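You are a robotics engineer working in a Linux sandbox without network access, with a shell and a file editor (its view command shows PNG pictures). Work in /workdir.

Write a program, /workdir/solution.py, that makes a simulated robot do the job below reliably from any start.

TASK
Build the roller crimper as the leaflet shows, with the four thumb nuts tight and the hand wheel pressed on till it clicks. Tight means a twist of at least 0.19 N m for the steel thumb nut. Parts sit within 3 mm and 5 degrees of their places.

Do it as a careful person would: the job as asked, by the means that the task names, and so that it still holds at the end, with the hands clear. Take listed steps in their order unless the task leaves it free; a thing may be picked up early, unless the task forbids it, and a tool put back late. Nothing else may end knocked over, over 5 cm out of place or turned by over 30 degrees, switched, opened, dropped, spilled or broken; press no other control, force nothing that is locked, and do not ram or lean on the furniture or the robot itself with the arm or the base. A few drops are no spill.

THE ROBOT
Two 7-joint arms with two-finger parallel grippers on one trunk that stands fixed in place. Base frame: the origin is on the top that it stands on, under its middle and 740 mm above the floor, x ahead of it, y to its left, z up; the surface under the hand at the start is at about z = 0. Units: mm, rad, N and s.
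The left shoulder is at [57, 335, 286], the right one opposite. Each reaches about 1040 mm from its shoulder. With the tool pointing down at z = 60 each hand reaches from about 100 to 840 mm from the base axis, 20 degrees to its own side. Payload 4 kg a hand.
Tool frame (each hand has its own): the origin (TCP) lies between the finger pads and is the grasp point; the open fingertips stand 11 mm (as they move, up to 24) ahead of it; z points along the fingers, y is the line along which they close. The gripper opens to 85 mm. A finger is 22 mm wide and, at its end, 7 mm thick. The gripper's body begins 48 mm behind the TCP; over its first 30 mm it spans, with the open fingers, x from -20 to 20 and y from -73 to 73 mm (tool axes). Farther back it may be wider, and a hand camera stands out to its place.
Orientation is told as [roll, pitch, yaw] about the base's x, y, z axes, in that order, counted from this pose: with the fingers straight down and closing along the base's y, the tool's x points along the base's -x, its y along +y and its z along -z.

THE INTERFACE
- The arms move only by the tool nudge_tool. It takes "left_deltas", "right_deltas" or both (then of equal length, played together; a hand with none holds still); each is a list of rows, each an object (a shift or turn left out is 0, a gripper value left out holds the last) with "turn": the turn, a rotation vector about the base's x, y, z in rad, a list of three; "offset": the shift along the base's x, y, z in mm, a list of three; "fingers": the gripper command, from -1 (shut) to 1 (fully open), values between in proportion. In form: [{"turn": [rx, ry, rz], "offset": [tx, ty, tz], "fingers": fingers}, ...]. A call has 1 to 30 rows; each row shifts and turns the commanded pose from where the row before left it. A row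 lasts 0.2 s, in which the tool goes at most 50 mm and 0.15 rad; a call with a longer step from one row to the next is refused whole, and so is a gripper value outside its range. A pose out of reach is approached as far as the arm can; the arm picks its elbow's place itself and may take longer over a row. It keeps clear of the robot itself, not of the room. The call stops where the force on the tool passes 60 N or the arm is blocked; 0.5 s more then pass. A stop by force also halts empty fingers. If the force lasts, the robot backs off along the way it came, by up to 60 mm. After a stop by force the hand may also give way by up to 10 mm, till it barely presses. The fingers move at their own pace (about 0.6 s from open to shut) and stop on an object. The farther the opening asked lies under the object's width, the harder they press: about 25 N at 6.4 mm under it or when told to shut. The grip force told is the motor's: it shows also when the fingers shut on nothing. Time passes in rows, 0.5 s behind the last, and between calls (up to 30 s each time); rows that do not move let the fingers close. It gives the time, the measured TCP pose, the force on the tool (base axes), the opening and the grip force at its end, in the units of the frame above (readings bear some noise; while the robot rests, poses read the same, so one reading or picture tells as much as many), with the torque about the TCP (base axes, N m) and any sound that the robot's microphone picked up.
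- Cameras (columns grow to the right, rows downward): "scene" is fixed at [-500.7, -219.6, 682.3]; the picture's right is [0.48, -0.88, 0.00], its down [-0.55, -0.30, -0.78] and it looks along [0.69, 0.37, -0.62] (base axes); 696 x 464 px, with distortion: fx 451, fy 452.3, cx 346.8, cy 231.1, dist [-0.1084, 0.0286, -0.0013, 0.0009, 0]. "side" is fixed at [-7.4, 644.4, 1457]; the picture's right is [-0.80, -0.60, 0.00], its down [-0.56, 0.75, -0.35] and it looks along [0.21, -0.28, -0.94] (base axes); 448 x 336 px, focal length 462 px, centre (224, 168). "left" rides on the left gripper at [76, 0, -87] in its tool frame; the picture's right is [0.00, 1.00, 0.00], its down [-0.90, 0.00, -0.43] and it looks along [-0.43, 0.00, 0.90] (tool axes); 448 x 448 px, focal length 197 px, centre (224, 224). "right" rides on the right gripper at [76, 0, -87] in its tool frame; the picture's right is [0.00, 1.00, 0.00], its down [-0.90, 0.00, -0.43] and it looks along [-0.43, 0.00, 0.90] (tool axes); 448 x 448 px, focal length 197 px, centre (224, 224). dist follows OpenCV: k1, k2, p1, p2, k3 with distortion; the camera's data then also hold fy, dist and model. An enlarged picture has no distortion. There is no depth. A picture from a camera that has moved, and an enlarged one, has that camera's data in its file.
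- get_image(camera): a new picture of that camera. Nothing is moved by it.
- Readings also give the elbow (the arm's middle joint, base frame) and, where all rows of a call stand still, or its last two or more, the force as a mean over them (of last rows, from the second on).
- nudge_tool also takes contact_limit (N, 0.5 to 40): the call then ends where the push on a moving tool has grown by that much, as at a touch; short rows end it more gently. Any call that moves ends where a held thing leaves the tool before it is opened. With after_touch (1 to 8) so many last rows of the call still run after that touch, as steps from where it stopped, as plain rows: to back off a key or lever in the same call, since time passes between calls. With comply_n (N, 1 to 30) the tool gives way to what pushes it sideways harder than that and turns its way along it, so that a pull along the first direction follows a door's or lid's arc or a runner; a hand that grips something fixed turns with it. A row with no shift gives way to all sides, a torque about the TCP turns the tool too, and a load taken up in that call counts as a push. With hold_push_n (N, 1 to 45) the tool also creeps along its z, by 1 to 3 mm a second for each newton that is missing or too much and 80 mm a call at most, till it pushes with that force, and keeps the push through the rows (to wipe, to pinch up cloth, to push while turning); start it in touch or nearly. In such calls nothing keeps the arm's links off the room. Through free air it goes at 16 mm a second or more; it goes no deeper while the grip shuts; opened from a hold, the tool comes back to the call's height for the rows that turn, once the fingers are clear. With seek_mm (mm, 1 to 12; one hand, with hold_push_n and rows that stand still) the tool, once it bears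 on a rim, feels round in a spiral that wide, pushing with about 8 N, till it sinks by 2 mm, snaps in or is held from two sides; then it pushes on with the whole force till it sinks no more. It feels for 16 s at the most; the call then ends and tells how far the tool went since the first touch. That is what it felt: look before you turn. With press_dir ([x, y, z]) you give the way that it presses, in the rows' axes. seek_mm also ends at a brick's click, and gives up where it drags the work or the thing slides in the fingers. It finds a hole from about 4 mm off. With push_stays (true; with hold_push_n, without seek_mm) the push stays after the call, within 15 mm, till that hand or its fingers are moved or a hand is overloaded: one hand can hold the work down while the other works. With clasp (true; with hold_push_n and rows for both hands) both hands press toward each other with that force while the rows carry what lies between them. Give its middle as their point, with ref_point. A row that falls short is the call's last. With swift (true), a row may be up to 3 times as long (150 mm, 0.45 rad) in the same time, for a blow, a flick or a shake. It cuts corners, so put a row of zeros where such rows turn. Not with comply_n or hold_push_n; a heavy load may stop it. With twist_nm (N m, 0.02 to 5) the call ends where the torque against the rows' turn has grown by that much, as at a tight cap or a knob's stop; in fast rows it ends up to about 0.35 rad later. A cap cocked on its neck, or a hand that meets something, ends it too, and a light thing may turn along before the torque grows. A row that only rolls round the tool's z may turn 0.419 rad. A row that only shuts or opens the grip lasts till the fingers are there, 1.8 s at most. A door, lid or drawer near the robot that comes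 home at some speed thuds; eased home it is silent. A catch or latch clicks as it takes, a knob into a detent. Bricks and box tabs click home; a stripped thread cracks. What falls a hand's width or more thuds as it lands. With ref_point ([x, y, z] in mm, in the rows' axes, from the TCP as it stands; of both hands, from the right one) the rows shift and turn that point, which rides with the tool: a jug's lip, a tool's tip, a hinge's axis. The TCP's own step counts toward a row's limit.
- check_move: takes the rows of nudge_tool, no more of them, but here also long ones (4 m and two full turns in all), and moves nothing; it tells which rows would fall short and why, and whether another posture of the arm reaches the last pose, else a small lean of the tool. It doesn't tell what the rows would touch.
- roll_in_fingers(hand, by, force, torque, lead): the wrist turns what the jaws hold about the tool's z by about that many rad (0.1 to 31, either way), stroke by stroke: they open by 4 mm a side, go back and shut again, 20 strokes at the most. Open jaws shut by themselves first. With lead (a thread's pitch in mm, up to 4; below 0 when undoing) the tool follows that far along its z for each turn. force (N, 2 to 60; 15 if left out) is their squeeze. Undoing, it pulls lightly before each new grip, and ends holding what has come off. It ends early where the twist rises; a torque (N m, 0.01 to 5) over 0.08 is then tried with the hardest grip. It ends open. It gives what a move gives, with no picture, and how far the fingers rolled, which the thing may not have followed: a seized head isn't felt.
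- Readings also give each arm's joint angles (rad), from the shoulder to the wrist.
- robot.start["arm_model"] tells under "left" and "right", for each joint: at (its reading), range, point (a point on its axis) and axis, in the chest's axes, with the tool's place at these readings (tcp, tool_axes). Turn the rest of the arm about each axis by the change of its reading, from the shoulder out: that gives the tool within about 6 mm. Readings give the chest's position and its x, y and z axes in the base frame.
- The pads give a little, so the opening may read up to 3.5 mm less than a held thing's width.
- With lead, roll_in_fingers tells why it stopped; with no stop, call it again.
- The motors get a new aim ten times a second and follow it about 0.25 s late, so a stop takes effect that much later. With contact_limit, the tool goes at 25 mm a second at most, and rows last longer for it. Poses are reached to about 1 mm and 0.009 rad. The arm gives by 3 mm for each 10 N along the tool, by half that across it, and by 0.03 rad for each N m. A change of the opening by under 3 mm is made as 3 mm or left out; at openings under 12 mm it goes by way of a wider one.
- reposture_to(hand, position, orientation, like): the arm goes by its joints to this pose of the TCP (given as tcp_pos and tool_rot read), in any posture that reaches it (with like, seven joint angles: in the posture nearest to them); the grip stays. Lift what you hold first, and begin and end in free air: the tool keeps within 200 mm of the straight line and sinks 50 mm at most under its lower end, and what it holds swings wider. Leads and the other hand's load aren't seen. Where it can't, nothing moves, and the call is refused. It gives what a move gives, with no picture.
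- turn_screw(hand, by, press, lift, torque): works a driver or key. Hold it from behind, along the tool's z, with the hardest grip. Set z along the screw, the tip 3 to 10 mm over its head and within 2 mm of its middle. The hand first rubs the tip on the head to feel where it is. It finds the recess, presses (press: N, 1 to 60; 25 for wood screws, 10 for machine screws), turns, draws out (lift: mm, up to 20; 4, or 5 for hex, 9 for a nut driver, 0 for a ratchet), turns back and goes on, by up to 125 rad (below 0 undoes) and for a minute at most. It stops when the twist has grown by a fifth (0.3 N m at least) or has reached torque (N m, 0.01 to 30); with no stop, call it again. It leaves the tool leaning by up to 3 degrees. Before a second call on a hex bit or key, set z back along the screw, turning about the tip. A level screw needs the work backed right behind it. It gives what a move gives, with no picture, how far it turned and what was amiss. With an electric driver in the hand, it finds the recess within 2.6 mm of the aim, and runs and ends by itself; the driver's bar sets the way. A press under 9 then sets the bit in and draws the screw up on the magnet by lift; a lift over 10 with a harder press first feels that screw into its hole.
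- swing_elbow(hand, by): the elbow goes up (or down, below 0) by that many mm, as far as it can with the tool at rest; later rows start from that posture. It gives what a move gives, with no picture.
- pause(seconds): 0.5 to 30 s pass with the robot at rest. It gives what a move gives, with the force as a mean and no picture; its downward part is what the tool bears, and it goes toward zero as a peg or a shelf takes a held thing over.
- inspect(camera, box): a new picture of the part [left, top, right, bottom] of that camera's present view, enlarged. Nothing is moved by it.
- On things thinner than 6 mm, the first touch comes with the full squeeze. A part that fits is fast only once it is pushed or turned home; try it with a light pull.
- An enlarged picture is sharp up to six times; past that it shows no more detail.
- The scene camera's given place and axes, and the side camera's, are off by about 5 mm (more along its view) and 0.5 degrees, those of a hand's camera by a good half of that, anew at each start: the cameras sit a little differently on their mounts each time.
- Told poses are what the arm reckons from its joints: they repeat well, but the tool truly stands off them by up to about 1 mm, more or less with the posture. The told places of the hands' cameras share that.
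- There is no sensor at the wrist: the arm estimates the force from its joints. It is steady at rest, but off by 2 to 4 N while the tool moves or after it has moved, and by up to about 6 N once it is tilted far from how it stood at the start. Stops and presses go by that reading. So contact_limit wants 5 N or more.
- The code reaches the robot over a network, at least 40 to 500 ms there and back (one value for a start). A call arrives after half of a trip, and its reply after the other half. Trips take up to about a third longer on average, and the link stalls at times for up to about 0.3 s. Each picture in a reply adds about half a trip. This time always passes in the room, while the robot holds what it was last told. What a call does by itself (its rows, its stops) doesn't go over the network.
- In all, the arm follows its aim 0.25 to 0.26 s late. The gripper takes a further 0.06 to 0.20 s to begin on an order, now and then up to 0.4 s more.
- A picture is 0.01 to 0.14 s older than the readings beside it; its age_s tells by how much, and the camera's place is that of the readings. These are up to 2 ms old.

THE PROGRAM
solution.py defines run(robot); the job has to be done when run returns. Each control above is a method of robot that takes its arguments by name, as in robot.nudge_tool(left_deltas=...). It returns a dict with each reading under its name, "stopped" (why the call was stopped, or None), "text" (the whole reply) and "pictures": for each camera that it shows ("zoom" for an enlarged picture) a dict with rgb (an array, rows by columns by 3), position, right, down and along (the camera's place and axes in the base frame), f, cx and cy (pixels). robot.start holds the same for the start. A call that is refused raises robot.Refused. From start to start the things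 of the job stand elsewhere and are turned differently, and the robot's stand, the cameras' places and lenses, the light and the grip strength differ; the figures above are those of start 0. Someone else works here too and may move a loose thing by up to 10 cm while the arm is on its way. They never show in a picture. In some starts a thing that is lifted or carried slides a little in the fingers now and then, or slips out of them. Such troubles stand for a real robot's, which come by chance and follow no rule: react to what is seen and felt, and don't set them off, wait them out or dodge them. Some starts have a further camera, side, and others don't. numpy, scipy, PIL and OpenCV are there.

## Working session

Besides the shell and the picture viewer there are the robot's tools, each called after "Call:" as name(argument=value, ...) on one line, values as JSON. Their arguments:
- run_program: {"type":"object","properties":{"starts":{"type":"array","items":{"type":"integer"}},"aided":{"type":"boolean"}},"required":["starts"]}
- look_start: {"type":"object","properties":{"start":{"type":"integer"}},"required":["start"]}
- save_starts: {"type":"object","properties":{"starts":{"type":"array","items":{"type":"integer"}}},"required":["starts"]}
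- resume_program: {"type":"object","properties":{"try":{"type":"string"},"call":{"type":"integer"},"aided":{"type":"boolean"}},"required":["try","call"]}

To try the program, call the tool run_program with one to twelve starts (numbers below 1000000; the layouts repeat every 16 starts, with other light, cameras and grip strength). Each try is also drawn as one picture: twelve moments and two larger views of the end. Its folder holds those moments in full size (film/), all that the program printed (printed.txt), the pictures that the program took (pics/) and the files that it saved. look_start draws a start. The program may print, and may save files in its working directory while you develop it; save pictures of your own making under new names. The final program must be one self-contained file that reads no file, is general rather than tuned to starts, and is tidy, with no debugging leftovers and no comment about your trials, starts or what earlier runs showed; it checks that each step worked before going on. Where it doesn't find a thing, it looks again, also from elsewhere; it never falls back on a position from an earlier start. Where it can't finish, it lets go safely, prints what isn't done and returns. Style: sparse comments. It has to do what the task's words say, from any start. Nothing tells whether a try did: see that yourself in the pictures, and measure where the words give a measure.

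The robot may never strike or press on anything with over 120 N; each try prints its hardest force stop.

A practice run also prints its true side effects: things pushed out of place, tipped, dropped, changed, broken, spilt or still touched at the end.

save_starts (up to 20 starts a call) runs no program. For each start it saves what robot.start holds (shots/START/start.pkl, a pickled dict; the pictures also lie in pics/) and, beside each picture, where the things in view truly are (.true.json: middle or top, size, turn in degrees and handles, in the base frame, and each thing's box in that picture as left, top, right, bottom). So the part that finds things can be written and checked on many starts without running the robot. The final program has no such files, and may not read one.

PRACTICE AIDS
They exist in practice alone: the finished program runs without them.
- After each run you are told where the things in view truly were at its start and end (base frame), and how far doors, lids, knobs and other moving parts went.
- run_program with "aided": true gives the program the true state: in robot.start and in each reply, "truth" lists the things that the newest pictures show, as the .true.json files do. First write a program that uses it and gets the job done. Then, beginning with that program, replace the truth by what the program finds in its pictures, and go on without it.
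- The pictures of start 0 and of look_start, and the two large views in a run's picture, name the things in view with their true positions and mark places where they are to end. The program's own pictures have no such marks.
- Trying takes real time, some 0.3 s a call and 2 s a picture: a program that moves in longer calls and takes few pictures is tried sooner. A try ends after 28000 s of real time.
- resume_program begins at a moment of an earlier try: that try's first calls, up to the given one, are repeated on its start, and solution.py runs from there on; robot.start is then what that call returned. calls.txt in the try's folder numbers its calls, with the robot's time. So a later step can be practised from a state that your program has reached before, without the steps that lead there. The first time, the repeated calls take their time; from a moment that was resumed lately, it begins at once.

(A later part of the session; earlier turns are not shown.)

```bash
cd /workdir; for d in runs/071_start*; do echo "== $d snap=$(grep -c -i 'snap\|click' $d/log.txt)"; grep -n "^Trying\|held up\|^Looking\|unroll\|^elbow\|poise\|unwind\|While" $d/log.txt | cut -c1-140; done
```

```text
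== runs/071_start265 snap=1
2:elbow 567.9 [ 255.1 -133.1  603.1] [ 0.81  0.72  0.4   1.19 -0.27  1.28 -1.51] None
135:elbow 643.2 [230.3 234.  657.9] [-0.55  0.49 -0.38  1.85  0.23  0.86  1.7 ] None
136:elbow 643.7 [229.  234.1 659.1] [-0.55  0.49 -0.38  1.86  0.24  0.85  1.69] None
137:elbow 645.1 [228.1 232.1 658.8] [-0.56  0.48 -0.36  1.86  0.24  0.84  1.68] None
138:elbow 643.9 [228.1 232.1 658.9] [-0.56  0.48 -0.36  1.86  0.22  0.83  1.71] None
139:elbow 643.0 [232.  231.9 657. ] [-0.55  0.5  -0.38  1.85  0.24  0.84  1.68] None
142:elbow 647.0 [210.9 217.2 662.1] [-0.67  0.47 -0.2   1.87  0.12  0.81  2.09] None
153:elbow 662.0 [171.1 387.  687.9] [ 0.42  0.31 -0.75  2.23  0.32  0.71  1.56] None
154:elbow 661.2 [175.1 388.  685.8] [ 0.41  0.32 -0.76  2.22  0.34  0.72  1.54] None
155:elbow 685.8 [166.1 360.  691.9] [ 0.22  0.27 -0.51  2.23  0.21  0.69  1.69] None
156:elbow 662.1 [172.1 386.9 688.1] [ 0.41  0.31 -0.76  2.23  0.34  0.7   1.54] None
157:elbow 661.2 [175.  384.  687.2] [ 0.38  0.32 -0.72  2.23  0.33  0.7   1.55] None
158:elbow 661.0 [176.2 384.1 686.9] [ 0.38  0.32 -0.71  2.23  0.33  0.7   1.55] None
182:elbow 656.9 [199.8 357.1 682. ] [ 0.15  0.35 -0.41  2.09  0.2   0.75  1.7 ] None
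183:elbow 657.0 [200.2 355.9 682.1] [ 0.14  0.35 -0.41  2.09  0.21  0.74  1.68] None
184:elbow 656.0 [200.1 359.  682. ] [ 0.16  0.35 -0.42  2.1   0.21  0.73  1.7 ] None
185:elbow 657.1 [198.9 345.9 683.1] [ 0.07  0.34 -0.31  2.1   0.16  0.72  1.75] None
186:elbow 656.1 [200.9 359.1 681.1] [ 0.16  0.36 -0.42  2.1   0.21  0.73  1.69] None
== runs/071_start266 snap=1
2:elbow 576.2 [ 221.9 -119.   612. ] [ 0.94  0.69  0.14  1.2  -0.09  1.25 -1.63] None
6:elbow 676.0 [ 87. 473. 681.] [ 1.34  0.34  0.68  1.4  -0.22  1.48  0.22] None
12:elbow 670.1 [ 191.  -348.1  685. ] [-0.09  0.31 -0.3   1.38  0.1   1.46 -0.1 ] None
25:Trying again: the lower bearing block slipped out of the fingers.
35:elbow 570.9 [175. -84. 607.] [ 1.16  0.7   0.3   1.51 -0.24  0.96 -1.9 ] None
38:elbow 643.9 [ 149.1 -140.   651.1] [ 1.16  0.52 -0.46  1.62  0.25  1.06  0.63] None
71:elbow 571.0 [ 329. -278.  605.] [ 0.21  0.71 -0.14  1.56  0.65  0.86  1.45] None
75:elbow 674.9 [ 90.  474.9 680.3] [ 1.32  0.35  0.71  1.4  -0.23  1.48  0.22] None
82:Trying again: the double bearing block could not be picked up where it lay.
85:elbow 653.0 [ 141.9 -153.   659. ] [ 1.16  0.49  0.38  1.82 -0.23  0.87  0.07] None
93:elbow 613.2 [ 198.  -131.   629.9] [ 0.99  0.62  0.39  1.69 -0.29  0.89 -1.07] None
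146:elbow 674.1 [ 92.  473.9 679.9] [ 1.3   0.35  0.73  1.4  -0.22  1.48  0.22] None
194:elbow 673.8 [ 93.9 475.  679.9] [ 1.29  0.35  0.75  1.41 -0.24  1.48  0.24] None
212:elbow 630.0 [261.9 236.1 642.9] [-0.46  0.56 -0.41  1.73  0.27  0.91  1.67] None
213:elbow 632.1 [240.1 214.1 648. ] [-0.6   0.54 -0.21  1.74  0.14  0.89  1.79] None
214:elbow 634.1 [239.1 216.1 649. ] [-0.59  0.53 -0.2   1.74  0.13  0.88  1.81] None
215:elbow 632.7 [238.9 214.1 647.9] [-0.6   0.54 -0.2   1.74  0.14  0.88  1.8 ] None
216:elbow 632.1 [240. 211. 647.] [-0.61  0.54 -0.18  1.74  0.12  0.88  1.81] None
219:elbow 635.1 [267.9 239.9 640.9] [-0.43  0.57 -0.45  1.74  0.3   0.89  1.93] None
229:elbow 656.0 [198.9 359.1 681.9] [ 0.17  0.35 -0.41  2.09  0.19  0.74  1.72] None
230:elbow 657.0 [198.9 356.  682. ] [ 0.14  0.35 -0.41  2.09  0.21  0.75  1.7 ] None
231:elbow 655.1 [203.  368.1 679.9] [ 0.22  0.36 -0.49  2.09  0.25  0.74  1.67] None
232:elbow 657.0 [199.  346.1 682.8] [ 0.07  0.34 -0.32  2.1   0.18  0.73  1.72] None
233:elbow 655.1 [204.1 365.8 679.1] [ 0.2   0.37 -0.48  2.09  0.25  0.73  1.66] None
== runs/071_start267 snap=1
2:elbow 580.2 [212.1 -89.  595.1] [ 1.03  0.75  0.22  1.1  -0.15  1.31 -1.6 ] None
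6:elbow 577.9 [ 47.9 -45.  595.1] [ 1.63  0.74 -0.38  1.44  0.3   1.01  2.01] None
59:elbow 586.0 [186.   83.2 602. ] [-1.12  0.72 -0.29  1.9   1.27  1.08  0.62] None
61:Trying again: the double bearing block could not be picked up where it lay.
138:elbow 673.9 [ 93.1 474.9 680. ] [ 1.3   0.35  0.74  1.4  -0.24  1.48  0.24] None
161:elbow 656.0 [213.7 264.1 672. ] [-0.44  0.41 -0.38  1.97  0.22  0.79  1.69] None
162:elbow 658.8 [202.9 253.  674. ] [-0.53  0.4  -0.25  1.98  0.13  0.77  1.8 ] None
163:elbow 656.9 [208. 250. 671.] [-0.53  0.41 -0.26  1.96  0.14  0.79  1.78] None
164:elbow 657.3 [206.1 247.1 672.1] [-0.55  0.41 -0.24  1.97  0.14  0.79  1.78] None
165:elbow 658.0 [198.9 241.  673.1] [-0.6   0.41 -0.17  1.98  0.11  0.77  1.81] None
168:elbow 659.1 [239.  281.1 663.9] [-0.3   0.46 -0.56  1.97  0.33  0.8   2.01] None
179:elbow 648.9 [216. 282. 674.] [-0.34  0.41 -0.64  2.06  0.35  0.79  1.55] None
180:elbow 674.0 [195.2 267.  678.8] [-0.48  0.37 -0.45  2.07  0.24  0.76  1.67] None
181:elbow 649.9 [207.  281.9 677. ] [-0.36  0.38 -0.59  2.08  0.31  0.75  1.59] None
182:elbow 647.9 [170.  248.9 684. ] [-0.68  0.34 -0.18  2.09  0.08  0.73  1.84] None
183:elbow 649.9 [209.  277.8 676.1] [-0.38  0.39 -0.57  2.08  0.31  0.74  1.6 ] None
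184:elbow 649.0 [209.1 274.  676. ] [-0.4   0.39 -0.55  2.07  0.29  0.76  1.61] None
187:elbow 667.0 [172.2 246.9 682.9] [-0.68  0.34 -0.18  2.09  0.09  0.71  2.11] None
198:elbow 668.0 [151.1 376.2 694. ] [ 0.41  0.25 -0.52  2.25  0.2   0.68  1.68] None
199:elbow 665.2 [155.8 395.  690.1] [ 0.53  0.29 -0.67  2.24  0.27  0.7   1.62] None
200:elbow 665.1 [156.8 395.9 689.9] [ 0.54  0.29 -0.68  2.25  0.29  0.68  1.6 ] None
201:elbow 664.9 [158.1 393.  689.9] [ 0.51  0.29 -0.65  2.25  0.28  0.68  1.61] None
208:Trying again: the thumb nut could not be picked up where it lay.
216:elbow 623.3 [ 188.2 -121.   628. ] [ 1.04  0.63  0.41  1.68 -0.3   0.89 -0.52] None
255:Trying again: the thumb nut is not found.
291:elbow 616.2 [280.  431.  629.9] [ 0.41  0.62 -0.34  1.41  0.22  1.16  1.6 ] None
309:elbow 672.1 [119.1 400.9 697. ] [ 0.79  0.23 -0.95  2.38  0.32  0.66  1.54] None
310:elbow 671.8 [115.9 402.  696.9] [ 0.82  0.23 -0.97  2.37  0.31  0.67  1.56] None
311:elbow 671.2 [115.1 404.3 697. ] [ 0.85  0.23 -0.99  2.38  0.3   0.65  1.58] None
312:elbow 670.9 [120.1 399.1 697.3] [ 0.77  0.23 -0.93  2.38  0.32  0.66  1.55] None
313:elbow 670.1 [118.2 402.9 696. ] [ 0.81  0.24 -0.96  2.38  0.31  0.64  1.57] None
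321:elbow 531.0 [240.9  52.  545.1] [-1.01  0.91 -0.23  1.05  0.17  1.3  -0.19] None
== runs/071_start268 snap=1
2:elbow 590.1 [ 248.  -131.9  606.2] [ 0.83  0.71  0.35  1.2  -0.24  1.27 -1.54] None
11:Trying again: the lower bearing block slipped out of the fingers.
34:elbow 673.0 [ 40.1 455.2 687.2] [ 1.68  0.3   0.17  1.39 -0.04  1.45  0.05] None
46:elbow 667.9 [197.1 334.8 684.2] [-0.01  0.34 -0.65  1.97  0.26  0.9   0.78] None
71:elbow 624.9 [ 94.1 106.1 640.8] [-1.45  0.57 -0.04  1.72  0.03  0.85 -1.29] None
75:Trying again: the double bearing block slipped out of the fingers.
92:Trying again: the double bearing block needs a new look.
96:elbow 653.1 [193.9 187.9 658.9] [-0.85  0.49 -0.4   1.83  0.24  0.87  0.73] None
106:elbow 454.9 [397.9 204.  501.8] [-0.37  1.03 -0.27  1.19 -0.48  1.38  2.25] None
145:elbow 672.1 [187.  322.9 687. ] [-0.1   0.3   0.14  1.38 -0.04  1.45  0.04] None
195:elbow 642.0 [233.  236.8 658. ] [-0.53  0.49 -0.41  1.86  0.26  0.84  1.67] None
196:elbow 643.1 [232.  233.9 658. ] [-0.54  0.49 -0.38  1.85  0.24  0.85  1.7 ] None
197:elbow 644.0 [231.1 237.  659. ] [-0.53  0.49 -0.39  1.86  0.23  0.84  1.7 ] None
198:elbow 643.2 [230.9 233.1 658. ] [-0.55  0.49 -0.38  1.86  0.24  0.83  1.69] None
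199:elbow 643.0 [233.  235.1 657.9] [-0.53  0.49 -0.39  1.87  0.24  0.82  1.69] None
202:elbow 646.9 [211. 217. 662.] [-0.67  0.47 -0.2   1.87  0.12  0.81  2.1 ] None
208:elbow 654.0 [ 90.1 475.1 680.1] [ 1.32  0.35  0.72  1.4  -0.23  1.48  0.23] None
227:elbow 654.9 [202.  369.9 680. ] [ 0.23  0.36 -0.5   2.09  0.24  0.75  1.68] None
228:elbow 656.9 [199.  356.3 681.8] [ 0.14  0.35 -0.41  2.09  0.21  0.74  1.7 ] None
229:elbow 657.8 [197.1 348.  683. ] [ 0.09  0.34 -0.33  2.1   0.17  0.72  1.74] None
230:elbow 656.0 [201.9 358.8 681.2] [ 0.16  0.36 -0.41  2.1   0.2   0.73  1.72] None
231:elbow 655.0 [203.  369.  680.1] [ 0.22  0.37 -0.49  2.1   0.25  0.73  1.67] None
234:elbow 676.0 [201.  357.9 681. ] [ 0.15  0.35 -0.41  2.1   0.21  0.72  1.99] None
237:elbow 665.9 [201.  362.1 681. ] [ 0.18  0.36 -0.45  2.1   0.23  0.73  1.05] None
239:elbow 673.0 [205.1 369.9 679.1] [ 0.23  0.37 -0.51  2.1   0.27  0.73  1.92] None
246:Trying again: the thumb nut slipped out of the fingers.
263:elbow 631.2 [257.9 235.1 645. ] [-0.47  0.56 -0.4   1.74  0.27  0.91  1.67] None
264:elbow 635.0 [239.  218.  649.8] [-0.58  0.53 -0.21  1.75  0.13  0.88  1.81] None
265:elbow 634.1 [231.1 207.  650.2] [-0.65  0.53 -0.13  1.75  0.1   0.88  1.83] None
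266:elbow 635.0 [232.1 211.1 651. ] [-0.63  0.52 -0.14  1.75  0.08  0.87  1.85] None
267:elbow 633.0 [239.8 214.1 647.9] [-0.6   0.54 -0.19  1.75  0.13  0.87  1.81] None
270:elbow 632.0 [241.9 216.9 647.9] [-0.58  0.54 -0.22  1.75  0.14  0.87  2.06] None
274:elbow 516.0 [243.1  49.  540.1] [-1.01  0.92  0.18  1.01 -0.25  1.18 -2.07] None
300:Trying again: the depth stop slipped out of the fingers.
323:elbow 524.9 [ 385.1 -335.1  553. ] [ 0.    0.89  0.25  1.47  0.33  1.45 -2.54] None
== runs/071_start269 snap=1
2:elbow 576.9 [223. -92. 592.] [ 0.99  0.76  0.3   1.09 -0.21  1.32 -1.57] None
13:elbow 659.0 [195.1 208.  665.1] [-0.77  0.45 -0.41  2.02  0.26  0.72 -0.91] None
28:elbow 538.2 [132.9 -13.1 552.9] [ 1.36  0.88 -0.3   1.19  0.59  1.13  1.43] None
157:elbow 665.1 [ 88. 473. 681.] [ 1.33  0.34  0.69  1.4  -0.21  1.48  0.21] None
172:elbow 664.1 [196.1 270.1 678.9] [-0.46  0.37 -0.47  2.07  0.23  0.76  1.68] None
173:elbow 663.0 [193.8 264.1 679. ] [-0.49  0.37 -0.43  2.07  0.23  0.76  1.68] None
174:elbow 651.1 [206.9 278.1 677. ] [-0.38  0.39 -0.56  2.08  0.3   0.75  1.6 ] None
175:elbow 648.8 [209.  274.1 674.9] [-0.4   0.4  -0.56  2.07  0.31  0.77  1.59] None
176:elbow 650.0 [209. 278. 676.] [-0.38  0.39 -0.57  2.08  0.31  0.74  1.6 ] None
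179:elbow 665.9 [185.  257.9 680.9] [-0.56  0.36 -0.33  2.09  0.17  0.72  2.02] None
189:elbow 658.0 [205.1 253.1 673.1] [-0.52  0.41 -0.26  1.97  0.13  0.79  1.79] None
190:elbow 658.9 [204.  249.9 672.9] [-0.54  0.41 -0.25  1.98  0.15  0.77  1.77] None
191:elbow 658.0 [205.9 248.  672. ] [-0.54  0.41 -0.25  1.97  0.15  0.78  1.76] None
192:elbow 657.1 [208.1 249.1 671. ] [-0.53  0.41 -0.25  1.97  0.14  0.79  1.79] None
193:elbow 658.1 [201.2 242.3 672.9] [-0.59  0.41 -0.19  1.98  0.12  0.76  1.79] None
196:elbow 658.8 [238.  278.1 662.9] [-0.32  0.46 -0.56  1.97  0.34  0.8   2.01] None
207:elbow 666.9 [153.2 384.9 692.9] [ 0.47  0.27 -0.6   2.24  0.24  0.7   1.65] None
208:elbow 666.1 [153.  395.9 691. ] [ 0.56  0.28 -0.7   2.25  0.29  0.69  1.59] None
209:elbow 666.1 [154.1 393.1 690.9] [ 0.53  0.28 -0.67  2.25  0.28  0.69  1.61] None
210:elbow 665.1 [157.8 392.  690. ] [ 0.51  0.29 -0.65  2.24  0.28  0.69  1.62] None
211:elbow 665.0 [157.1 385.  691.9] [ 0.46  0.28 -0.58  2.25  0.24  0.68  1.65] None
224:elbow 668.0 [112.9 344.9 702.9] [ 0.18  0.13 -0.23  2.39  0.04  0.62  1.88] None
== runs/071_start270 snap=1
2:elbow 596.0 [ 209.  -109.1  610.9] [ 1.    0.69  0.03  1.2  -0.02  1.26  0.02] None
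20:Trying again: the lower bearing block slipped out of the fingers.
25:elbow 674.1 [167.9 431.  680. ] [ 0.7   0.35  0.73  1.4  -0.23  1.48  0.23] None
91:elbow 612.8 [ 278.8 -194.   618.1] [ 0.58  0.65 -0.45  1.61  0.34  0.95  0.84] None
158:elbow 656.0 [201.  356.1 681.1] [ 0.14  0.35 -0.41  2.09  0.22  0.74  1.69] None
159:elbow 657.0 [199.  356.  681.7] [ 0.14  0.35 -0.4   2.09  0.21  0.74  1.69] None
160:elbow 657.0 [199.1 357.  682. ] [ 0.15  0.35 -0.41  2.09  0.21  0.73  1.7 ] None
161:elbow 654.9 [202.  355.1 681.2] [ 0.14  0.35 -0.39  2.09  0.21  0.73  1.7 ] None
162:elbow 653.9 [204.  367.2 679. ] [ 0.21  0.37 -0.48  2.09  0.24  0.73  1.68] None
174:elbow 638.0 [200.1 206.  662.9] [-0.76  0.46 -0.08  1.86  0.04  0.83  1.87] None
175:elbow 642.9 [230.  234.1 658.8] [-0.54  0.49 -0.39  1.86  0.24  0.84  1.68] None
176:elbow 644.1 [228.9 233.9 659. ] [-0.55  0.48 -0.38  1.86  0.24  0.83  1.7 ] None
177:elbow 641.9 [232.  232.9 658. ] [-0.54  0.49 -0.38  1.85  0.23  0.84  1.7 ] None
178:elbow 643.0 [230.1 232.1 657.9] [-0.55  0.49 -0.37  1.86  0.24  0.83  1.69] None
181:elbow 646.1 [218.9 224.  660.8] [-0.62  0.48 -0.28  1.87  0.17  0.82  2.01] None
191:elbow 635.0 [238.2 216.  649.1] [-0.6   0.53 -0.2   1.74  0.13  0.89  1.8 ] None
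192:elbow 633.1 [234.  207.  648.9] [-0.64  0.53 -0.14  1.73  0.1   0.9   1.83] None
193:elbow 634.0 [231.9 209.  650. ] [-0.64  0.53 -0.14  1.75  0.08  0.87  1.84] None
194:elbow 634.0 [232.8 208.  649. ] [-0.64  0.53 -0.14  1.75  0.1   0.87  1.83] None
195:elbow 631.8 [240.9 212.  647.1] [-0.6   0.54 -0.2   1.74  0.14  0.88  1.8 ] None
198:elbow 636.0 [267.9 242.1 640.9] [-0.43  0.57 -0.46  1.74  0.31  0.89  1.91] None
208:elbow 663.0 [169.9 382.9 689. ] [ 0.4   0.3  -0.73  2.23  0.33  0.7   1.55] None
209:elbow 662.0 [173.  385.9 687. ] [ 0.4   0.31 -0.73  2.23  0.31  0.71  1.58] None
210:elbow 661.9 [172.2 385.1 687.9] [ 0.4   0.31 -0.73  2.23  0.33  0.7   1.55] None
211:elbow 660.2 [155.1 323.7 696.1] [-0.12  0.23 -0.09  2.25  0.02  0.66  1.9 ] None
212:elbow 661.0 [175.9 384.  687. ] [ 0.38  0.32 -0.72  2.24  0.34  0.69  1.53] None
215:elbow 686.1 [168.1 359.8 690.9] [ 0.21  0.28 -0.51  2.24  0.22  0.68  1.96] None
== runs/071_start271 snap=1
2:elbow 576.2 [ 220.9 -116.2  610. ] [ 0.94  0.69  0.13  1.2  -0.08  1.26 -1.64] None
65:elbow 673.1 [181.  429.1 677.1] [ 0.64  0.37  0.84  1.4  -0.27  1.49  0.27] None
66:elbow 605.8 [ 202.  -104.1  611.1] [ 1.03  0.69  0.37  1.53 -0.28  0.97 -0.19] None
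104:Trying again: the bearing cap slipped out of the fingers.
166:elbow 657.9 [195.9 359.9 683. ] [ 0.17  0.34 -0.43  2.1   0.21  0.73  1.7 ] None
167:elbow 657.1 [198.9 355.2 682. ] [ 0.14  0.35 -0.39  2.09  0.2   0.74  1.7 ] None
168:elbow 655.1 [203.1 367.  679.9] [ 0.21  0.36 -0.47  2.09  0.23  0.74  1.69] None
169:elbow 656.9 [200.1 357.9 682. ] [ 0.15  0.35 -0.41  2.1   0.21  0.73  1.7 ] None
170:elbow 654.9 [203.  357.1 681. ] [ 0.14  0.36 -0.4   2.09  0.21  0.73  1.71] None
173:elbow 674.8 [201. 357. 682.] [ 0.14  0.35 -0.39  2.1   0.2   0.71  2.13] None
196:elbow 631.1 [249.  224.  645.9] [-0.54  0.55 -0.29  1.73  0.18  0.91  1.75] None
197:elbow 635.0 [238.9 216.9 649. ] [-0.59  0.53 -0.21  1.75  0.13  0.88  1.79] None
198:elbow 633.9 [237.9 214.  648.9] [-0.6   0.53 -0.2   1.75  0.14  0.88  1.8 ] None
199:elbow 633.9 [241.9 218.2 647.9] [-0.58  0.54 -0.22  1.75  0.14  0.88  1.8 ] None
200:elbow 634.0 [231.2 206.  650.1] [-0.65  0.53 -0.12  1.76  0.09  0.86  1.84] None
215:elbow 644.0 [229.  234.1 659. ] [-0.55  0.48 -0.38  1.85  0.24  0.85  1.69] None
216:elbow 643.2 [233.  234.8 657.9] [-0.53  0.49 -0.39  1.85  0.24  0.84  1.69] None
217:elbow 642.0 [233.  233.9 657.1] [-0.54  0.5  -0.4   1.85  0.26  0.85  1.68] None
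218:elbow 643.9 [229.1 230.9 658. ] [-0.56  0.49 -0.36  1.86  0.23  0.83  1.7 ] None
219:elbow 642.0 [232.  231.  657.1] [-0.55  0.5  -0.37  1.86  0.24  0.84  1.7 ] None
263:Trying again: the feed table does not go on.
== runs/071_start272 snap=1
2:elbow 602.0 [ 228.9 -131.   616.1] [ 0.89  0.67  0.2   1.25 -0.13  1.24 -1.6 ] None
8:elbow 673.1 [185.  349.1 686.9] [ 0.1   0.3   0.39  1.78 -0.13  1.09 -1.06] None
30:elbow 657.1 [ 166.  -175.9  662.9] [ 1.    0.47  0.4   2.   -0.26  0.72  0.51] None
59:elbow 640.9 [ 197.2 -216.3  667.1] [ 0.73  0.45  0.44  1.72 -0.22  1.02 -1.12] None
68:elbow 608.9 [123. -90. 625.] [ 1.33  0.63 -0.02  1.59  0.01  0.92 -1.51] None
105:elbow 650.0 [118.8 138.  656.1] [-1.3   0.5  -0.37  1.92  0.33  0.57 -0.27] None
118:elbow 602.9 [ 61.2  72.1 618.9] [-1.59  0.66 -0.25  1.63  0.14  0.79  0.48] None
161:elbow 659.0 [238.  354.  666.1] [ 0.1   0.45 -0.48  1.95  0.29  0.81  1.63] None
162:elbow 657.0 [244.9 364.9 662. ] [ 0.15  0.47 -0.55  1.93  0.32  0.83  1.6 ] None
163:elbow 657.0 [246.2 361.9 662. ] [ 0.14  0.47 -0.53  1.93  0.31  0.83  1.61] None
164:elbow 657.9 [240.  352.2 665.1] [ 0.09  0.45 -0.46  1.95  0.28  0.79  1.64] None
165:elbow 655.0 [250.  365.9 659.9] [ 0.15  0.48 -0.55  1.93  0.32  0.83  1.61] None
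168:elbow 656.0 [227.1 303.1 670.9] [-0.2   0.41 -0.08  1.96  0.05  0.77  2.15] None
179:elbow 651.8 [198.9 267.  678.1] [-0.47  0.38 -0.58  2.08  0.29  0.77  1.62] None
180:elbow 652.0 [190.  259.8 680.1] [-0.54  0.37 -0.5   2.09  0.26  0.75  1.64] None
181:elbow 653.1 [197.  265.9 678.1] [-0.48  0.38 -0.58  2.09  0.31  0.75  1.59] None
182:elbow 652.1 [199.  264.9 678. ] [-0.48  0.38 -0.58  2.1   0.31  0.75  1.59] None
183:elbow 654.0 [191.1 261.  680. ] [-0.53  0.37 -0.51  2.1   0.27  0.73  1.63] None
186:elbow 668.9 [169.  246.2 683. ] [-0.7   0.34 -0.28  2.11  0.14  0.71  2.05] None
== runs/071_start278 snap=1
2:elbow 593.0 [ 224.1 -131.   617.8] [ 0.9   0.66  0.17  1.26 -0.11  1.23 -1.62] None
96:elbow 626.9 [ -48.  -176.1  661.9] [ 2.22  0.47  0.52  2.17 -0.83  0.89 -0.62] None
158:elbow 653.0 [203.9 229.1 668.2] [-0.64  0.44 -0.35  1.93  0.2   0.82  1.73] None
159:elbow 653.0 [202.  228.1 669.1] [-0.65  0.43 -0.35  1.94  0.21  0.8   1.71] None
160:elbow 651.9 [205.  228.9 668.1] [-0.64  0.44 -0.36  1.94  0.21  0.79  1.73] None
161:elbow 651.0 [202.1 221.9 667. ] [-0.68  0.44 -0.32  1.93  0.2   0.81  1.73] None
162:elbow 653.0 [202.  226.  668.1] [-0.66  0.43 -0.33  1.96  0.2   0.78  1.72] None
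165:elbow 655.0 [186.  213.9 670.2] [-0.78  0.42 -0.17  1.96  0.09  0.77  2.12] None
177:elbow 639.1 [263.  318.1 654.1] [-0.09  0.51 -0.32  1.8   0.21  0.86  1.72] None
178:elbow 645.7 [267.1 325.  652.1] [-0.05  0.52 -0.37  1.8   0.25  0.87  1.7 ] None
179:elbow 645.0 [270.  327.1 650. ] [-0.04  0.53 -0.39  1.8   0.26  0.87  1.68] None
180:elbow 646.0 [269.1 324.2 651. ] [-0.05  0.53 -0.38  1.8   0.25  0.86  1.69] None
181:elbow 643.1 [270.1 325.2 649.9] [-0.05  0.53 -0.38  1.8   0.25  0.86  1.69] None
184:elbow 642.2 [254.2 285.1 657.1] [-0.26  0.49 -0.08  1.81  0.05  0.84  2.16] None
191:Trying again: the thumb nut slipped out of the fingers.
212:elbow 678.0 [-12.1 215.9 683.7] [-2.18  0.33 -0.37  2.36  0.72  0.65  0.78] None
215:elbow 632.9 [251.9 201.  637.9] [-0.62  0.57  0.54  1.62 -0.22  1.31  0.33] None
221:elbow 658.1 [242.9 359.9 664.1] [ 0.13  0.46 -0.53  1.93  0.32  0.83  1.6 ] None
222:elbow 657.0 [245.  363.1 662. ] [ 0.14  0.47 -0.55  1.93  0.33  0.84  1.59] None
223:elbow 659.0 [240.1 353.8 665.1] [ 0.1   0.45 -0.49  1.94  0.3   0.81  1.61] None
224:elbow 656.0 [222.9 289.9 672. ] [-0.27  0.41  0.03  1.96 -0.03  0.78  1.96] None
225:elbow 656.8 [242.9 349.9 664. ] [ 0.08  0.46 -0.46  1.94  0.29  0.81  1.63] None
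228:elbow 657.8 [242.1 353.  663.8] [ 0.09  0.46 -0.47  1.94  0.28  0.8   1.93] None
232:elbow 658.0 [243. 354. 664.] [ 0.1   0.46 -0.47  1.94  0.28  0.8   1.92] None
238:elbow 618.9 [ 86.9  81.1 624. ] [-1.49  0.64 -0.4   1.65  0.36  1.    0.49] None
== runs/071_start288 snap=1
2:elbow 601.0 [ 232.1 -134.8  616. ] [ 0.87  0.67  0.23  1.25 -0.15  1.24 -1.59] None
7:elbow 671.1 [186.8 349.  687. ] [ 0.1   0.3   0.4   1.77 -0.14  1.09 -1.05] None
11:elbow 656.0 [  12.2 -382.9  701. ] [ 0.68 -0.15  1.52  2.12  0.18  1.04  0.9 ] None
13:unwind right [ 0.86 -0.07  0.58  1.81  0.04  1.39 -0.07]
41:Trying again: the lower bearing block slipped out of the fingers.
91:elbow 599.0 [325.8 393.2 606.2] [ 0.21  0.7   0.39  1.95 -0.56  1.32 -0.08] None
137:Trying again: the double bearing block slipped out of the fingers.
150:elbow 413.0 [365.1 115.8 480.9] [-0.63  1.09 -0.16  1.22 -0.47  1.61  2.56] None
169:elbow 562.1 [310.9 524.1 562. ] [ 0.63  0.84  0.97  0.64 -0.69  1.86  0.29] None
179:elbow 562.0 [310.  523.9 563. ] [ 0.64  0.84  0.95  0.64 -0.68  1.85  0.29] None
180:elbow 608.0 [306.1 283.1 624. ] [-0.21  0.63  0.22  1.45 -0.15  1.07  0.77] None
224:elbow 594.0 [ 43.8  74.9 620.1] [-1.66  0.65 -0.13  1.62  0.02  0.79  0.58] None
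243:elbow 619.9 [ 22.   84.9 626.1] [-1.75  0.62  0.45  1.84 -0.97  0.62 -1.68] None
259:elbow 659.9 [237.1 356.  666.9] [ 0.11  0.45 -0.49  1.95  0.29  0.81  1.63] None
260:elbow 657.1 [246.1 363.1 662.1] [ 0.14  0.47 -0.54  1.93  0.31  0.84  1.62] None
261:elbow 659.0 [238.9 354.  665.9] [ 0.1   0.45 -0.48  1.95  0.3   0.8   1.63] None
262:elbow 657.0 [244.9 362.9 662. ] [ 0.14  0.47 -0.54  1.94  0.33  0.81  1.6 ] None
263:elbow 657.1 [245.9 362.9 662. ] [ 0.14  0.47 -0.53  1.94  0.32  0.81  1.62] None
266:elbow 656.0 [226.9 302.8 671.1] [-0.19  0.41 -0.07  1.96  0.04  0.78  2.16] None
269:elbow 654.0 [234.1 334.8 668.8] [-0.01  0.43 -0.32  1.95  0.18  0.78  1.02] None
271:elbow 657.3 [246.1 362.9 661.9] [ 0.14  0.47 -0.54  1.95  0.33  0.81  1.88] None
281:elbow 639.0 [263.1 318.1 654. ] [-0.09  0.51 -0.32  1.8   0.21  0.87  1.73] None
282:elbow 637.0 [264.8 318.2 652.9] [-0.09  0.52 -0.33  1.8   0.21  0.87  1.72] None
283:elbow 646.1 [269.  329.1 650.9] [-0.03  0.53 -0.39  1.8   0.25  0.87  1.69] None
284:elbow 639.0 [259.9 309.1 655.1] [-0.13  0.5  -0.26  1.81  0.17  0.84  1.76] None
285:elbow 645.1 [269.  327.2 651. ] [-0.04  0.53 -0.38  1.8   0.25  0.86  1.69] None
288:elbow 643.0 [274.  338.  647.9] [ 0.01  0.54 -0.46  1.81  0.3   0.87  1.91] None
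303:Trying again: the thumb nut could not be picked up where it lay.
320:elbow 603.0 [ 279.  -172.   608.1] [ 0.65  0.69 -0.37  2.03  0.82  1.27  0.21] None
334:elbow 652.9 [197.9 266.9 678. ] [-0.47  0.38 -0.58  2.09  0.3   0.76  1.61] None
335:elbow 653.9 [190.  261.2 680.2] [-0.53  0.36 -0.51  2.09  0.26  0.76  1.64] None
336:elbow 652.9 [198.2 266.  678.1] [-0.48  0.38 -0.58  2.1   0.3   0.75  1.59] None
337:elbow 653.9 [197. 266. 679.] [-0.48  0.38 -0.58  2.1   0.31  0.74  1.59] None
338:elbow 653.9 [193.2 261.  679. ] [-0.52  0.37 -0.52  2.1   0.27  0.74  1.64] None
341:elbow 668.0 [167.8 246.  684. ] [-0.7   0.34 -0.28  2.11  0.14  0.71  2.06] None
358:elbow 637.1 [262.8 351.9 654.1] [ 0.08  0.5   0.47  1.7  -0.26  1.02 -0.21] None
== runs/071_start294 snap=1
2:elbow 597.0 [ 241.9 -137.9  613. ] [ 0.83  0.68  0.31  1.24 -0.2   1.25 -1.55] None
9:elbow 658.9 [ 199.  -210.1  664.9] [ 0.74  0.46  0.41  1.73 -0.21  1.   -1.11] None
25:Trying again: the lower bearing block slipped out of the fingers.
105:elbow 610.9 [ -56.9 -166.9  655. ] [ 2.22  0.5   0.48  2.08 -0.74  0.95 -0.55] None
116:Trying again: the bearing cap slipped out of the fingers.
178:elbow 653.0 [199.  226.1 668.7] [-0.67  0.43 -0.32  1.94  0.19  0.81  1.73] None
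179:elbow 655.9 [200.  231.1 670.1] [-0.65  0.43 -0.34  1.96  0.2   0.78  1.72] None
180:elbow 653.9 [202. 228. 669.] [-0.65  0.43 -0.34  1.95  0.19  0.79  1.73] None
181:elbow 651.1 [204.  226.  667.1] [-0.66  0.44 -0.34  1.94  0.2   0.81  1.71] None
182:elbow 653.0 [205.  228.8 668. ] [-0.64  0.44 -0.35  1.96  0.2   0.78  1.72] None
195:elbow 636.1 [265.1 318.9 653.1] [-0.08  0.52 -0.33  1.79  0.21  0.87  1.74] None
196:elbow 638.9 [261.  310.8 654.9] [-0.12  0.5  -0.27  1.8   0.18  0.86  1.75] None
197:elbow 636.8 [266.2 319.9 652.9] [-0.08  0.52 -0.33  1.8   0.21  0.87  1.72] None
198:elbow 637.1 [267. 319. 652.] [-0.08  0.52 -0.33  1.8   0.22  0.86  1.72] None
199:elbow 637.1 [266.  319.  652.9] [-0.08  0.52 -0.32  1.81  0.21  0.84  1.73] None
202:elbow 641.9 [253.  285.  657.1] [-0.26  0.49 -0.08  1.82  0.05  0.83  2.44] None
206:elbow 596.0 [ 66.9 -52.8 603. ] [ 1.57  0.72  0.32  1.52 -0.37  0.98 -1.11] None
220:Trying again: the thumb nut could not be picked up where it lay.
225:elbow 676.1 [  10.  -197.   682.1] [ 1.97  0.35  0.57  1.75 -0.21  1.09  0.21] None
243:Trying again: the thumb nut slipped out of the fingers.
274:elbow 553.0 [267. 539. 586.] [ 0.77  0.77  0.44  0.63 -0.31  1.78  0.13] None
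304:elbow 677.1 [192.9 379.1 681.9] [ 0.3   0.33  0.67  1.78 -0.23  1.11 -0.95] None
334:elbow 650.0 [  2.  212.1 685.1] [-2.07  0.33 -0.38  2.33  0.52  0.65  0.79] None
337:elbow 648.1 [234.  220.1 653. ] [-0.59  0.5   0.53  1.72 -0.26  1.2   0.12] None
343:elbow 659.1 [239.1 352.9 666.1] [ 0.09  0.45 -0.48  1.94  0.29  0.82  1.63] None
344:elbow 656.9 [245.9 363.8 662.1] [ 0.14  0.47 -0.54  1.93  0.31  0.84  1.61] None
345:elbow 658.0 [244.  361.9 663.1] [ 0.14  0.47 -0.54  1.94  0.33  0.81  1.6 ] None
346:elbow 657.1 [246.2 361.  661.9] [ 0.13  0.47 -0.53  1.94  0.32  0.82  1.61] None
347:elbow 657.1 [247.  359.9 662. ] [ 0.13  0.47 -0.52  1.94  0.32  0.82  1.6 ] None
353:unwind right [ 0.73 -0.07  0.71  1.8   0.04  1.39 -0.07]
354:elbow 644.0 [112.1 127.8 651.1] [-1.35  0.53 -0.42  1.87  0.26  0.7   0.2 ] None
357:elbow 622.0 [ 79.9  85.1 627.1] [-1.51  0.63 -0.35  1.66  0.32  0.98  0.54] None
== runs/071_start312 snap=1
9:unwind right [-0.78 -0.11 -0.64  1.84 -0.07  1.4   0.09]
45:elbow 641.9 [ 196.2 -161.9  647. ] [ 0.92  0.55  0.48  1.69 -0.29  0.98  1.35] None
81:Trying again: the drive roller could not be picked up where it lay.
93:elbow 644.8 [  23.  -534.9  651.8] [-1.72  0.51 -0.42  1.69  0.2   1.33 -0.12] None
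100:elbow 683.9 [ 138.  -243.3  690.1] [-2.36 -0.29 -0.44  2.38 -0.14  1.03 -0.09] None
102:elbow 634.1 [   5.1 -383.1  700.1] [ 0.69 -0.18  0.48  2.22 -0.07  1.4  -0.4 ] None
104:elbow 685.0 [  54.  -213.   690.1] [ 1.69  0.29  0.89  2.15 -0.06  1.11  0.53] None
107:elbow 690.1 [  38.1 -237.9  696.1] [1.87 0.24 0.65 2.16 0.01 1.11 0.43] None
110:unwind right [-0.35 -0.18 -0.97  1.84 -0.16  1.41  0.21]
113:elbow 618.1 [ 206.9 -214.   662.9] [ 0.7   0.47  0.37  1.77 -0.35  1.26 -0.35] None
115:elbow 675.1 [  18.  -219.   689.8] [ 1.99  0.29  0.62  2.09 -0.37  1.16 -0.32] None
123:elbow 695.2 [  0.9 376.  700.1] [-0.55 -0.19  0.97  1.85  0.17  1.4  -0.22] None
171:elbow 652.0 [ 217.9 -412.   666.9] [-0.45  0.43 -0.47  2.09  0.78  0.63  1.53] None
183:Trying again: the spring bush could not be picked up where it lay.
221:elbow 615.0 [ -83.  -506.   641.1] [-2.23  0.56 -0.42  2.14  0.07  1.07 -0.35] None
224:elbow 654.9 [ 229.1 -296.   670. ] [ 0.24  0.43  0.53  2.07 -0.11  1.3   0.25] None
235:elbow 673.0 [ 169.1 -227.   679. ] [ 0.8   0.37  0.53  1.93 -0.23  0.9   0.23] None
242:elbow 653.0 [ 177.1 -201.   669. ] [ 0.87  0.43  0.46  1.99 -0.28  0.77 -1.75] None
254:elbow 568.0 [184.9  60.  583.9] [-1.16  0.79 -0.18  1.23  0.14  1.13  1.82] None
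255:elbow 566.1 [172.   52.7 582.1] [-1.2   0.79 -0.09  1.22  0.09  1.14  1.86] None
256:elbow 567.0 [171.   52.  582.2] [-1.21  0.79 -0.07  1.22  0.05  1.14  1.89] None
257:elbow 560.1 [201.1  60.1 576. ] [-1.11  0.81 -0.29  1.22  0.25  1.15  1.75] None
260:elbow 557.9 [216.   64.1 573.1] [-1.06  0.83 -0.38  1.22  0.31  1.15  1.99] None
264:elbow 552.9 [191.   57.9 578.9] [-1.14  0.8  -0.21  1.22  0.17  1.13  2.09] None
268:elbow 600.0 [ 78.   56.9 606. ] [-1.52  0.7   0.42  1.67 -0.89  0.85 -1.38] None
275:elbow 657.0 [197.2 236.1 672.9] [-0.64  0.41 -0.52  2.02  0.29  0.79  1.61] None
276:elbow 656.9 [196.7 238.9 673. ] [-0.62  0.41 -0.53  2.03  0.29  0.77  1.62] None
277:elbow 656.9 [197.  236.  672.2] [-0.64  0.41 -0.53  2.03  0.3   0.78  1.6 ] None
278:elbow 655.1 [143. 208. 680.] [-1.01  0.36 -0.01  2.04 -0.01  0.74  1.94] None
279:elbow 654.9 [210.1 238.1 668. ] [-0.59  0.44 -0.59  2.02  0.34  0.79  1.57] None
282:elbow 658.2 [196.  235.  672.9] [-0.65  0.41 -0.5   2.04  0.28  0.76  1.91] None
286:elbow 655.8 [196.  235.  672.1] [-0.65  0.41 -0.5   2.03  0.29  0.76  1.9 ] None
301:elbow 573.2 [161.9  57.1 589. ] [-1.23  0.77 -0.19  1.29  0.15  1.1   1.26] None
```

```bash
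cd /workdir && sed -n 203,300p runs/071_start267/log.txt | grep -v '^elbow' | cut -c1-170
```

```text
   rolled 39.7 of 6.0 q [ 0.5   0.28 -0.62  2.25  0.26  0.67  1.92] 0.45 None
   rolled 39.8 of 6.0 q [ 0.21  0.24 -0.27  2.27  0.1   0.65  0.62] 0.25 the twist at the wrist rose to the torque asked for
## thumb nut call 378 t 1385.6
plan thumb nut right [138. 119.   7.] 1.11 0.0 47.0 lift True [ 0.  0. 19.]
   fitted 82 0.0 [] [ 0.12 -6.31  0.  ]
Trying again: the thumb nut could not be picked up where it lay.
## thumb nut call 381 t 1394.8
   overview 83 [[256.0, 231.0], [241.0, 205.0], [256.0, 201.0], [256.0, 170.0]]
   wide 84 [254.1  170.63  11.  ] -0.07
   wide 85 [198.07 183.3  117.  ] -0.45
   wide 86 [195.29 198.3  109.  ] -0.41
   wide 87 [185.46 196.82 131.  ] -0.5
   wide 88 [254.12 200.63  11.  ] -0.08
   wide 89 [254.12 200.63  11.  ] 0.57
   wide 90 [254.12 200.63  11.  ] 0.1
   examine 91 thumb nut 0.18 [ 0.3  -0.14 -0.14] [314.62 212.08  36.45] [-0.71  0.    0.71] askew
   examine 92 thumb nut 0.18 [ 0.3  -0.14 -0.14] [314.62 212.08  36.45] [-0.71  0.    0.71] askew
   examine 93 thumb nut 0.18 [ 0.3  -0.14 -0.14] [314.62 212.08  36.45] [-0.71  0.    0.71] askew
   overview 94 [[256.0, 231.0], [255.0, 231.0], [255.0, 201.0], [299.0, 131.0], [255.0, 170.0], [249.0, 135.0], [61.0, -196.0]]
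   wide 95 [241.26 126.41 137.  ] -0.52
   wide 96 [241.37 126.54 135.  ] -0.56
   wide 97 [255.38 170.34   7.  ] 0.71
   wide 98 [255.38 170.34   7.  ] 0.62
   wide 99 [255.23 169.98   9.  ] 0.06
   examine 100 thumb nut 0.19 [ 0.3  -0.09 -0.09] [315.17 182.52  37.27] [0. 0. 1.] askew
   examine 101 thumb nut 0.19 [ 0.3  -0.09 -0.09] [315.17 182.52  37.27] [0. 0. 1.] askew
   examine 102 thumb nut 0.19 [ 0.3  -0.09 -0.09] [315.17 182.52  37.27] [0. 0. 1.] askew
   wide 103 [285.48 127.35  69.  ] -0.26
   wide 104 [285.48 127.35  69.  ] -0.26
   wide 105 [285.04 127.25  71.  ] -0.27
   examine 106 thumb nut 0.28 [ 0.41 -0.   -0.  ] [287.35 131.71  85.99] [0.86 0.03 0.52] askew
   examine 107 thumb nut 0.28 [ 0.41 -0.   -0.  ] [287.35 131.71  85.99] [0.86 0.03 0.52] askew
   examine 108 thumb nut 0.28 [ 0.41 -0.   -0.  ] [287.35 131.71  85.99] [0.86 0.03 0.52] askew
   wide 109 [247.36 194.97 103.  ] -0.39
   wide 110 [246.3  189.68 117.  ] -0.44
   wide 111 [254.08 230.32  11.  ] -0.07
   wide 112 [254.08 230.32  11.  ] -0.41
   overview 113 [[61.0, -196.0], [351.0, 55.0], [288.0, 59.0], [297.0, 134.0], [275.0, 78.0], [253.0, 202.0], [253.0, 172.0], [60.0, -193.0], [-7.0, -294.0]]
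   wide 114 [277.33  64.05 131.  ] -0.5
   wide 115 [275.23  78.19   3.  ] -0.56
   wide 116 [295.37 123.86  43.  ] -0.15
   wide 117 [294.7  120.32  55.  ] -0.19
   wide 118 [294.7  120.32  55.  ] -0.2
   examine 119 thumb nut 0.24 [0.35 0.   0.  ] [300.84 147.06  94.47] [-0.83  0.01  0.55] askew
   examine 120 thumb nut 0.24 [0.35 0.   0.  ] [300.84 147.06  94.47] [-0.83  0.01  0.55] askew
   examine 121 thumb nut 0.24 [0.35 0.   0.  ] [300.84 147.06  94.47] [-0.83  0.01  0.55] askew
   wide 122 [286.56  55.26  79.  ] -0.3
   wide 123 [286.56  55.26  79.  ] -0.3
   wide 124 [285.4   53.11 123.  ] -0.47
   wide 125 [335.66  52.59  75.  ] -0.38
   wide 126 [350.89  55.02   9.  ] -0.67
Trying again: the thumb nut is not found.
## thumb nut call 467 t 1539.9
   overview 127 [[336.0, 120.0]]
   wide 128 [341.43 111.09  55.  ] -0.2
   wide 129 [341.88 110.38  59.  ] -0.22
   wide 130 [341.88 110.38  59.  ] -0.22
   examine 131 thumb nut 0.23 [0.27 0.   0.  ] [329.65  53.77  17.  ] [-0.  0.  1.] 
   examine 132 thumb nut 0.23 [0.27 0.   0.  ] [329.65  53.77  17.  ] [-0.  0.  1.] 
   examine 133 thumb nut 0.23 [0.27 0.   0.  ] [329.65  53.77  17.  ] [-0.  0.  1.] 
   overview 134 [[286.0, 257.0], [352.0, 255.0]]
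   wide 135 [352.78 254.66   3.  ] 0.28
   wide 136 [335.91 252.51  77.  ] -0.29
   wide 137 [335.91 252.51  77.  ] -0.29
   examine 138 thumb nut 0.28 [0.35 0.21 0.21] [348.32 311.26  81.76] [ 1. -0.  0.] askew
   examine 139 thumb nut 0.28 [0.35 0.21 0.21] [348.32 311.26  81.76] [ 1. -0.  0.] askew
   examine 140 thumb nut 0.28 [0.35 0.21 0.21] [348.32 311.26  81.76] [ 1. -0.  0.] askew
   wide 141 [285.24 254.87  61.  ] -0.22
   wide 142 [285.27 254.94  59.  ] -0.39
   overview 143 [[360.0, 182.0], [304.0, 408.0], [250.0, 374.0], [57.0, -198.0], [-2.0, -283.0], [25.0, -218.0]]
   wide 144 [352.58 179.7   87.  ] -0.32
   wide 145 [352.21 179.61  91.  ] -0.95
   wide 146 [250.45 373.76   7.  ] 0.0
   wide 147 [250.97 372.47   9.  ] 0.07
   wide 148 [250.97 372.47   9.  ] 0.74
   examine 149 thumb nut 0.23 [ 0.28 -0.09 -0.09] [237.8  378.14  12.63] [ 1. -0. -0.] 
   examine 150 thumb nut 0.23 [ 0.28 -0.09 -0.09] [237.8  378.14  12.63] [ 1. -0. -0.] 
   examine 151 thumb nut 0.23 [ 0.28 -0.09 -0.09] [237.8  378.14  12.63] [ 1. -0. -0.] 
   wide 152 [305.82 392.7   27.  ] -0.12
   wide 153 [305.47 395.72  23.  ] -0.03
   wide 154 [305.47 395.72  23.  ] -0.04
   examine 155 thumb nut 0.2 [ 0.32 -0.49 -0.49] [342.32 346.93  17.  ] [0. 0. 1.] 
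   examine 156 thumb nut 0.2 [ 0.32 -0.49 -0.49] [342.32 346.93  17.  ] [0. 0. 1.] 
   examine 157 thumb nut 0.2 [ 0.32 -0.49 -0.49] [342.32 346.93  17.  ] [0. 0. 1.] 
   overview 158 [[57.0, -198.0], [-2.0, -283.0], [25.0, -218.0], [705.0, 428.0]]
   wide 159 [708.   428.59   3.  ] 0.89
   wide 160 [708.   428.59   3.  ] 1.78
   wide 161 [708.   428.59   3.  ] 2.37
   examine 162 thumb nut 0.38 [0.35 0.86 0.86] [695.73 457.18  14.2 ] [0.98 0.02 0.2 ] askew
   examine 163 thumb nut 0.38 [0.35 0.86 0.86] [695.73 457.18  14.2 ] [0.98 0.02 0.2 ] askew
   examine 164 thumb nut 0.38 [0.35 0.86 0.86] [695.73 457.18  14.2 ] [0.98 0.02 0.2 ] askew
   wide 165 [  62.64 -190.36   13.  ] 0.97
   wide 166 [  64.41 -187.95   15.  ] 1.96
   wide 167 [  62.64 -190.36   13.  ] 2.93
   examine 168 thumb nut 0.74 [0.8  0.41 0.41] [  65.3  -187.82    7.21] [-0.  0.  1.] 
   examine 169 thumb nut 0.74 [0.8  0.41 0.41] [  65.3  -187.82    7.21] [-0.  0.  1.] 
```

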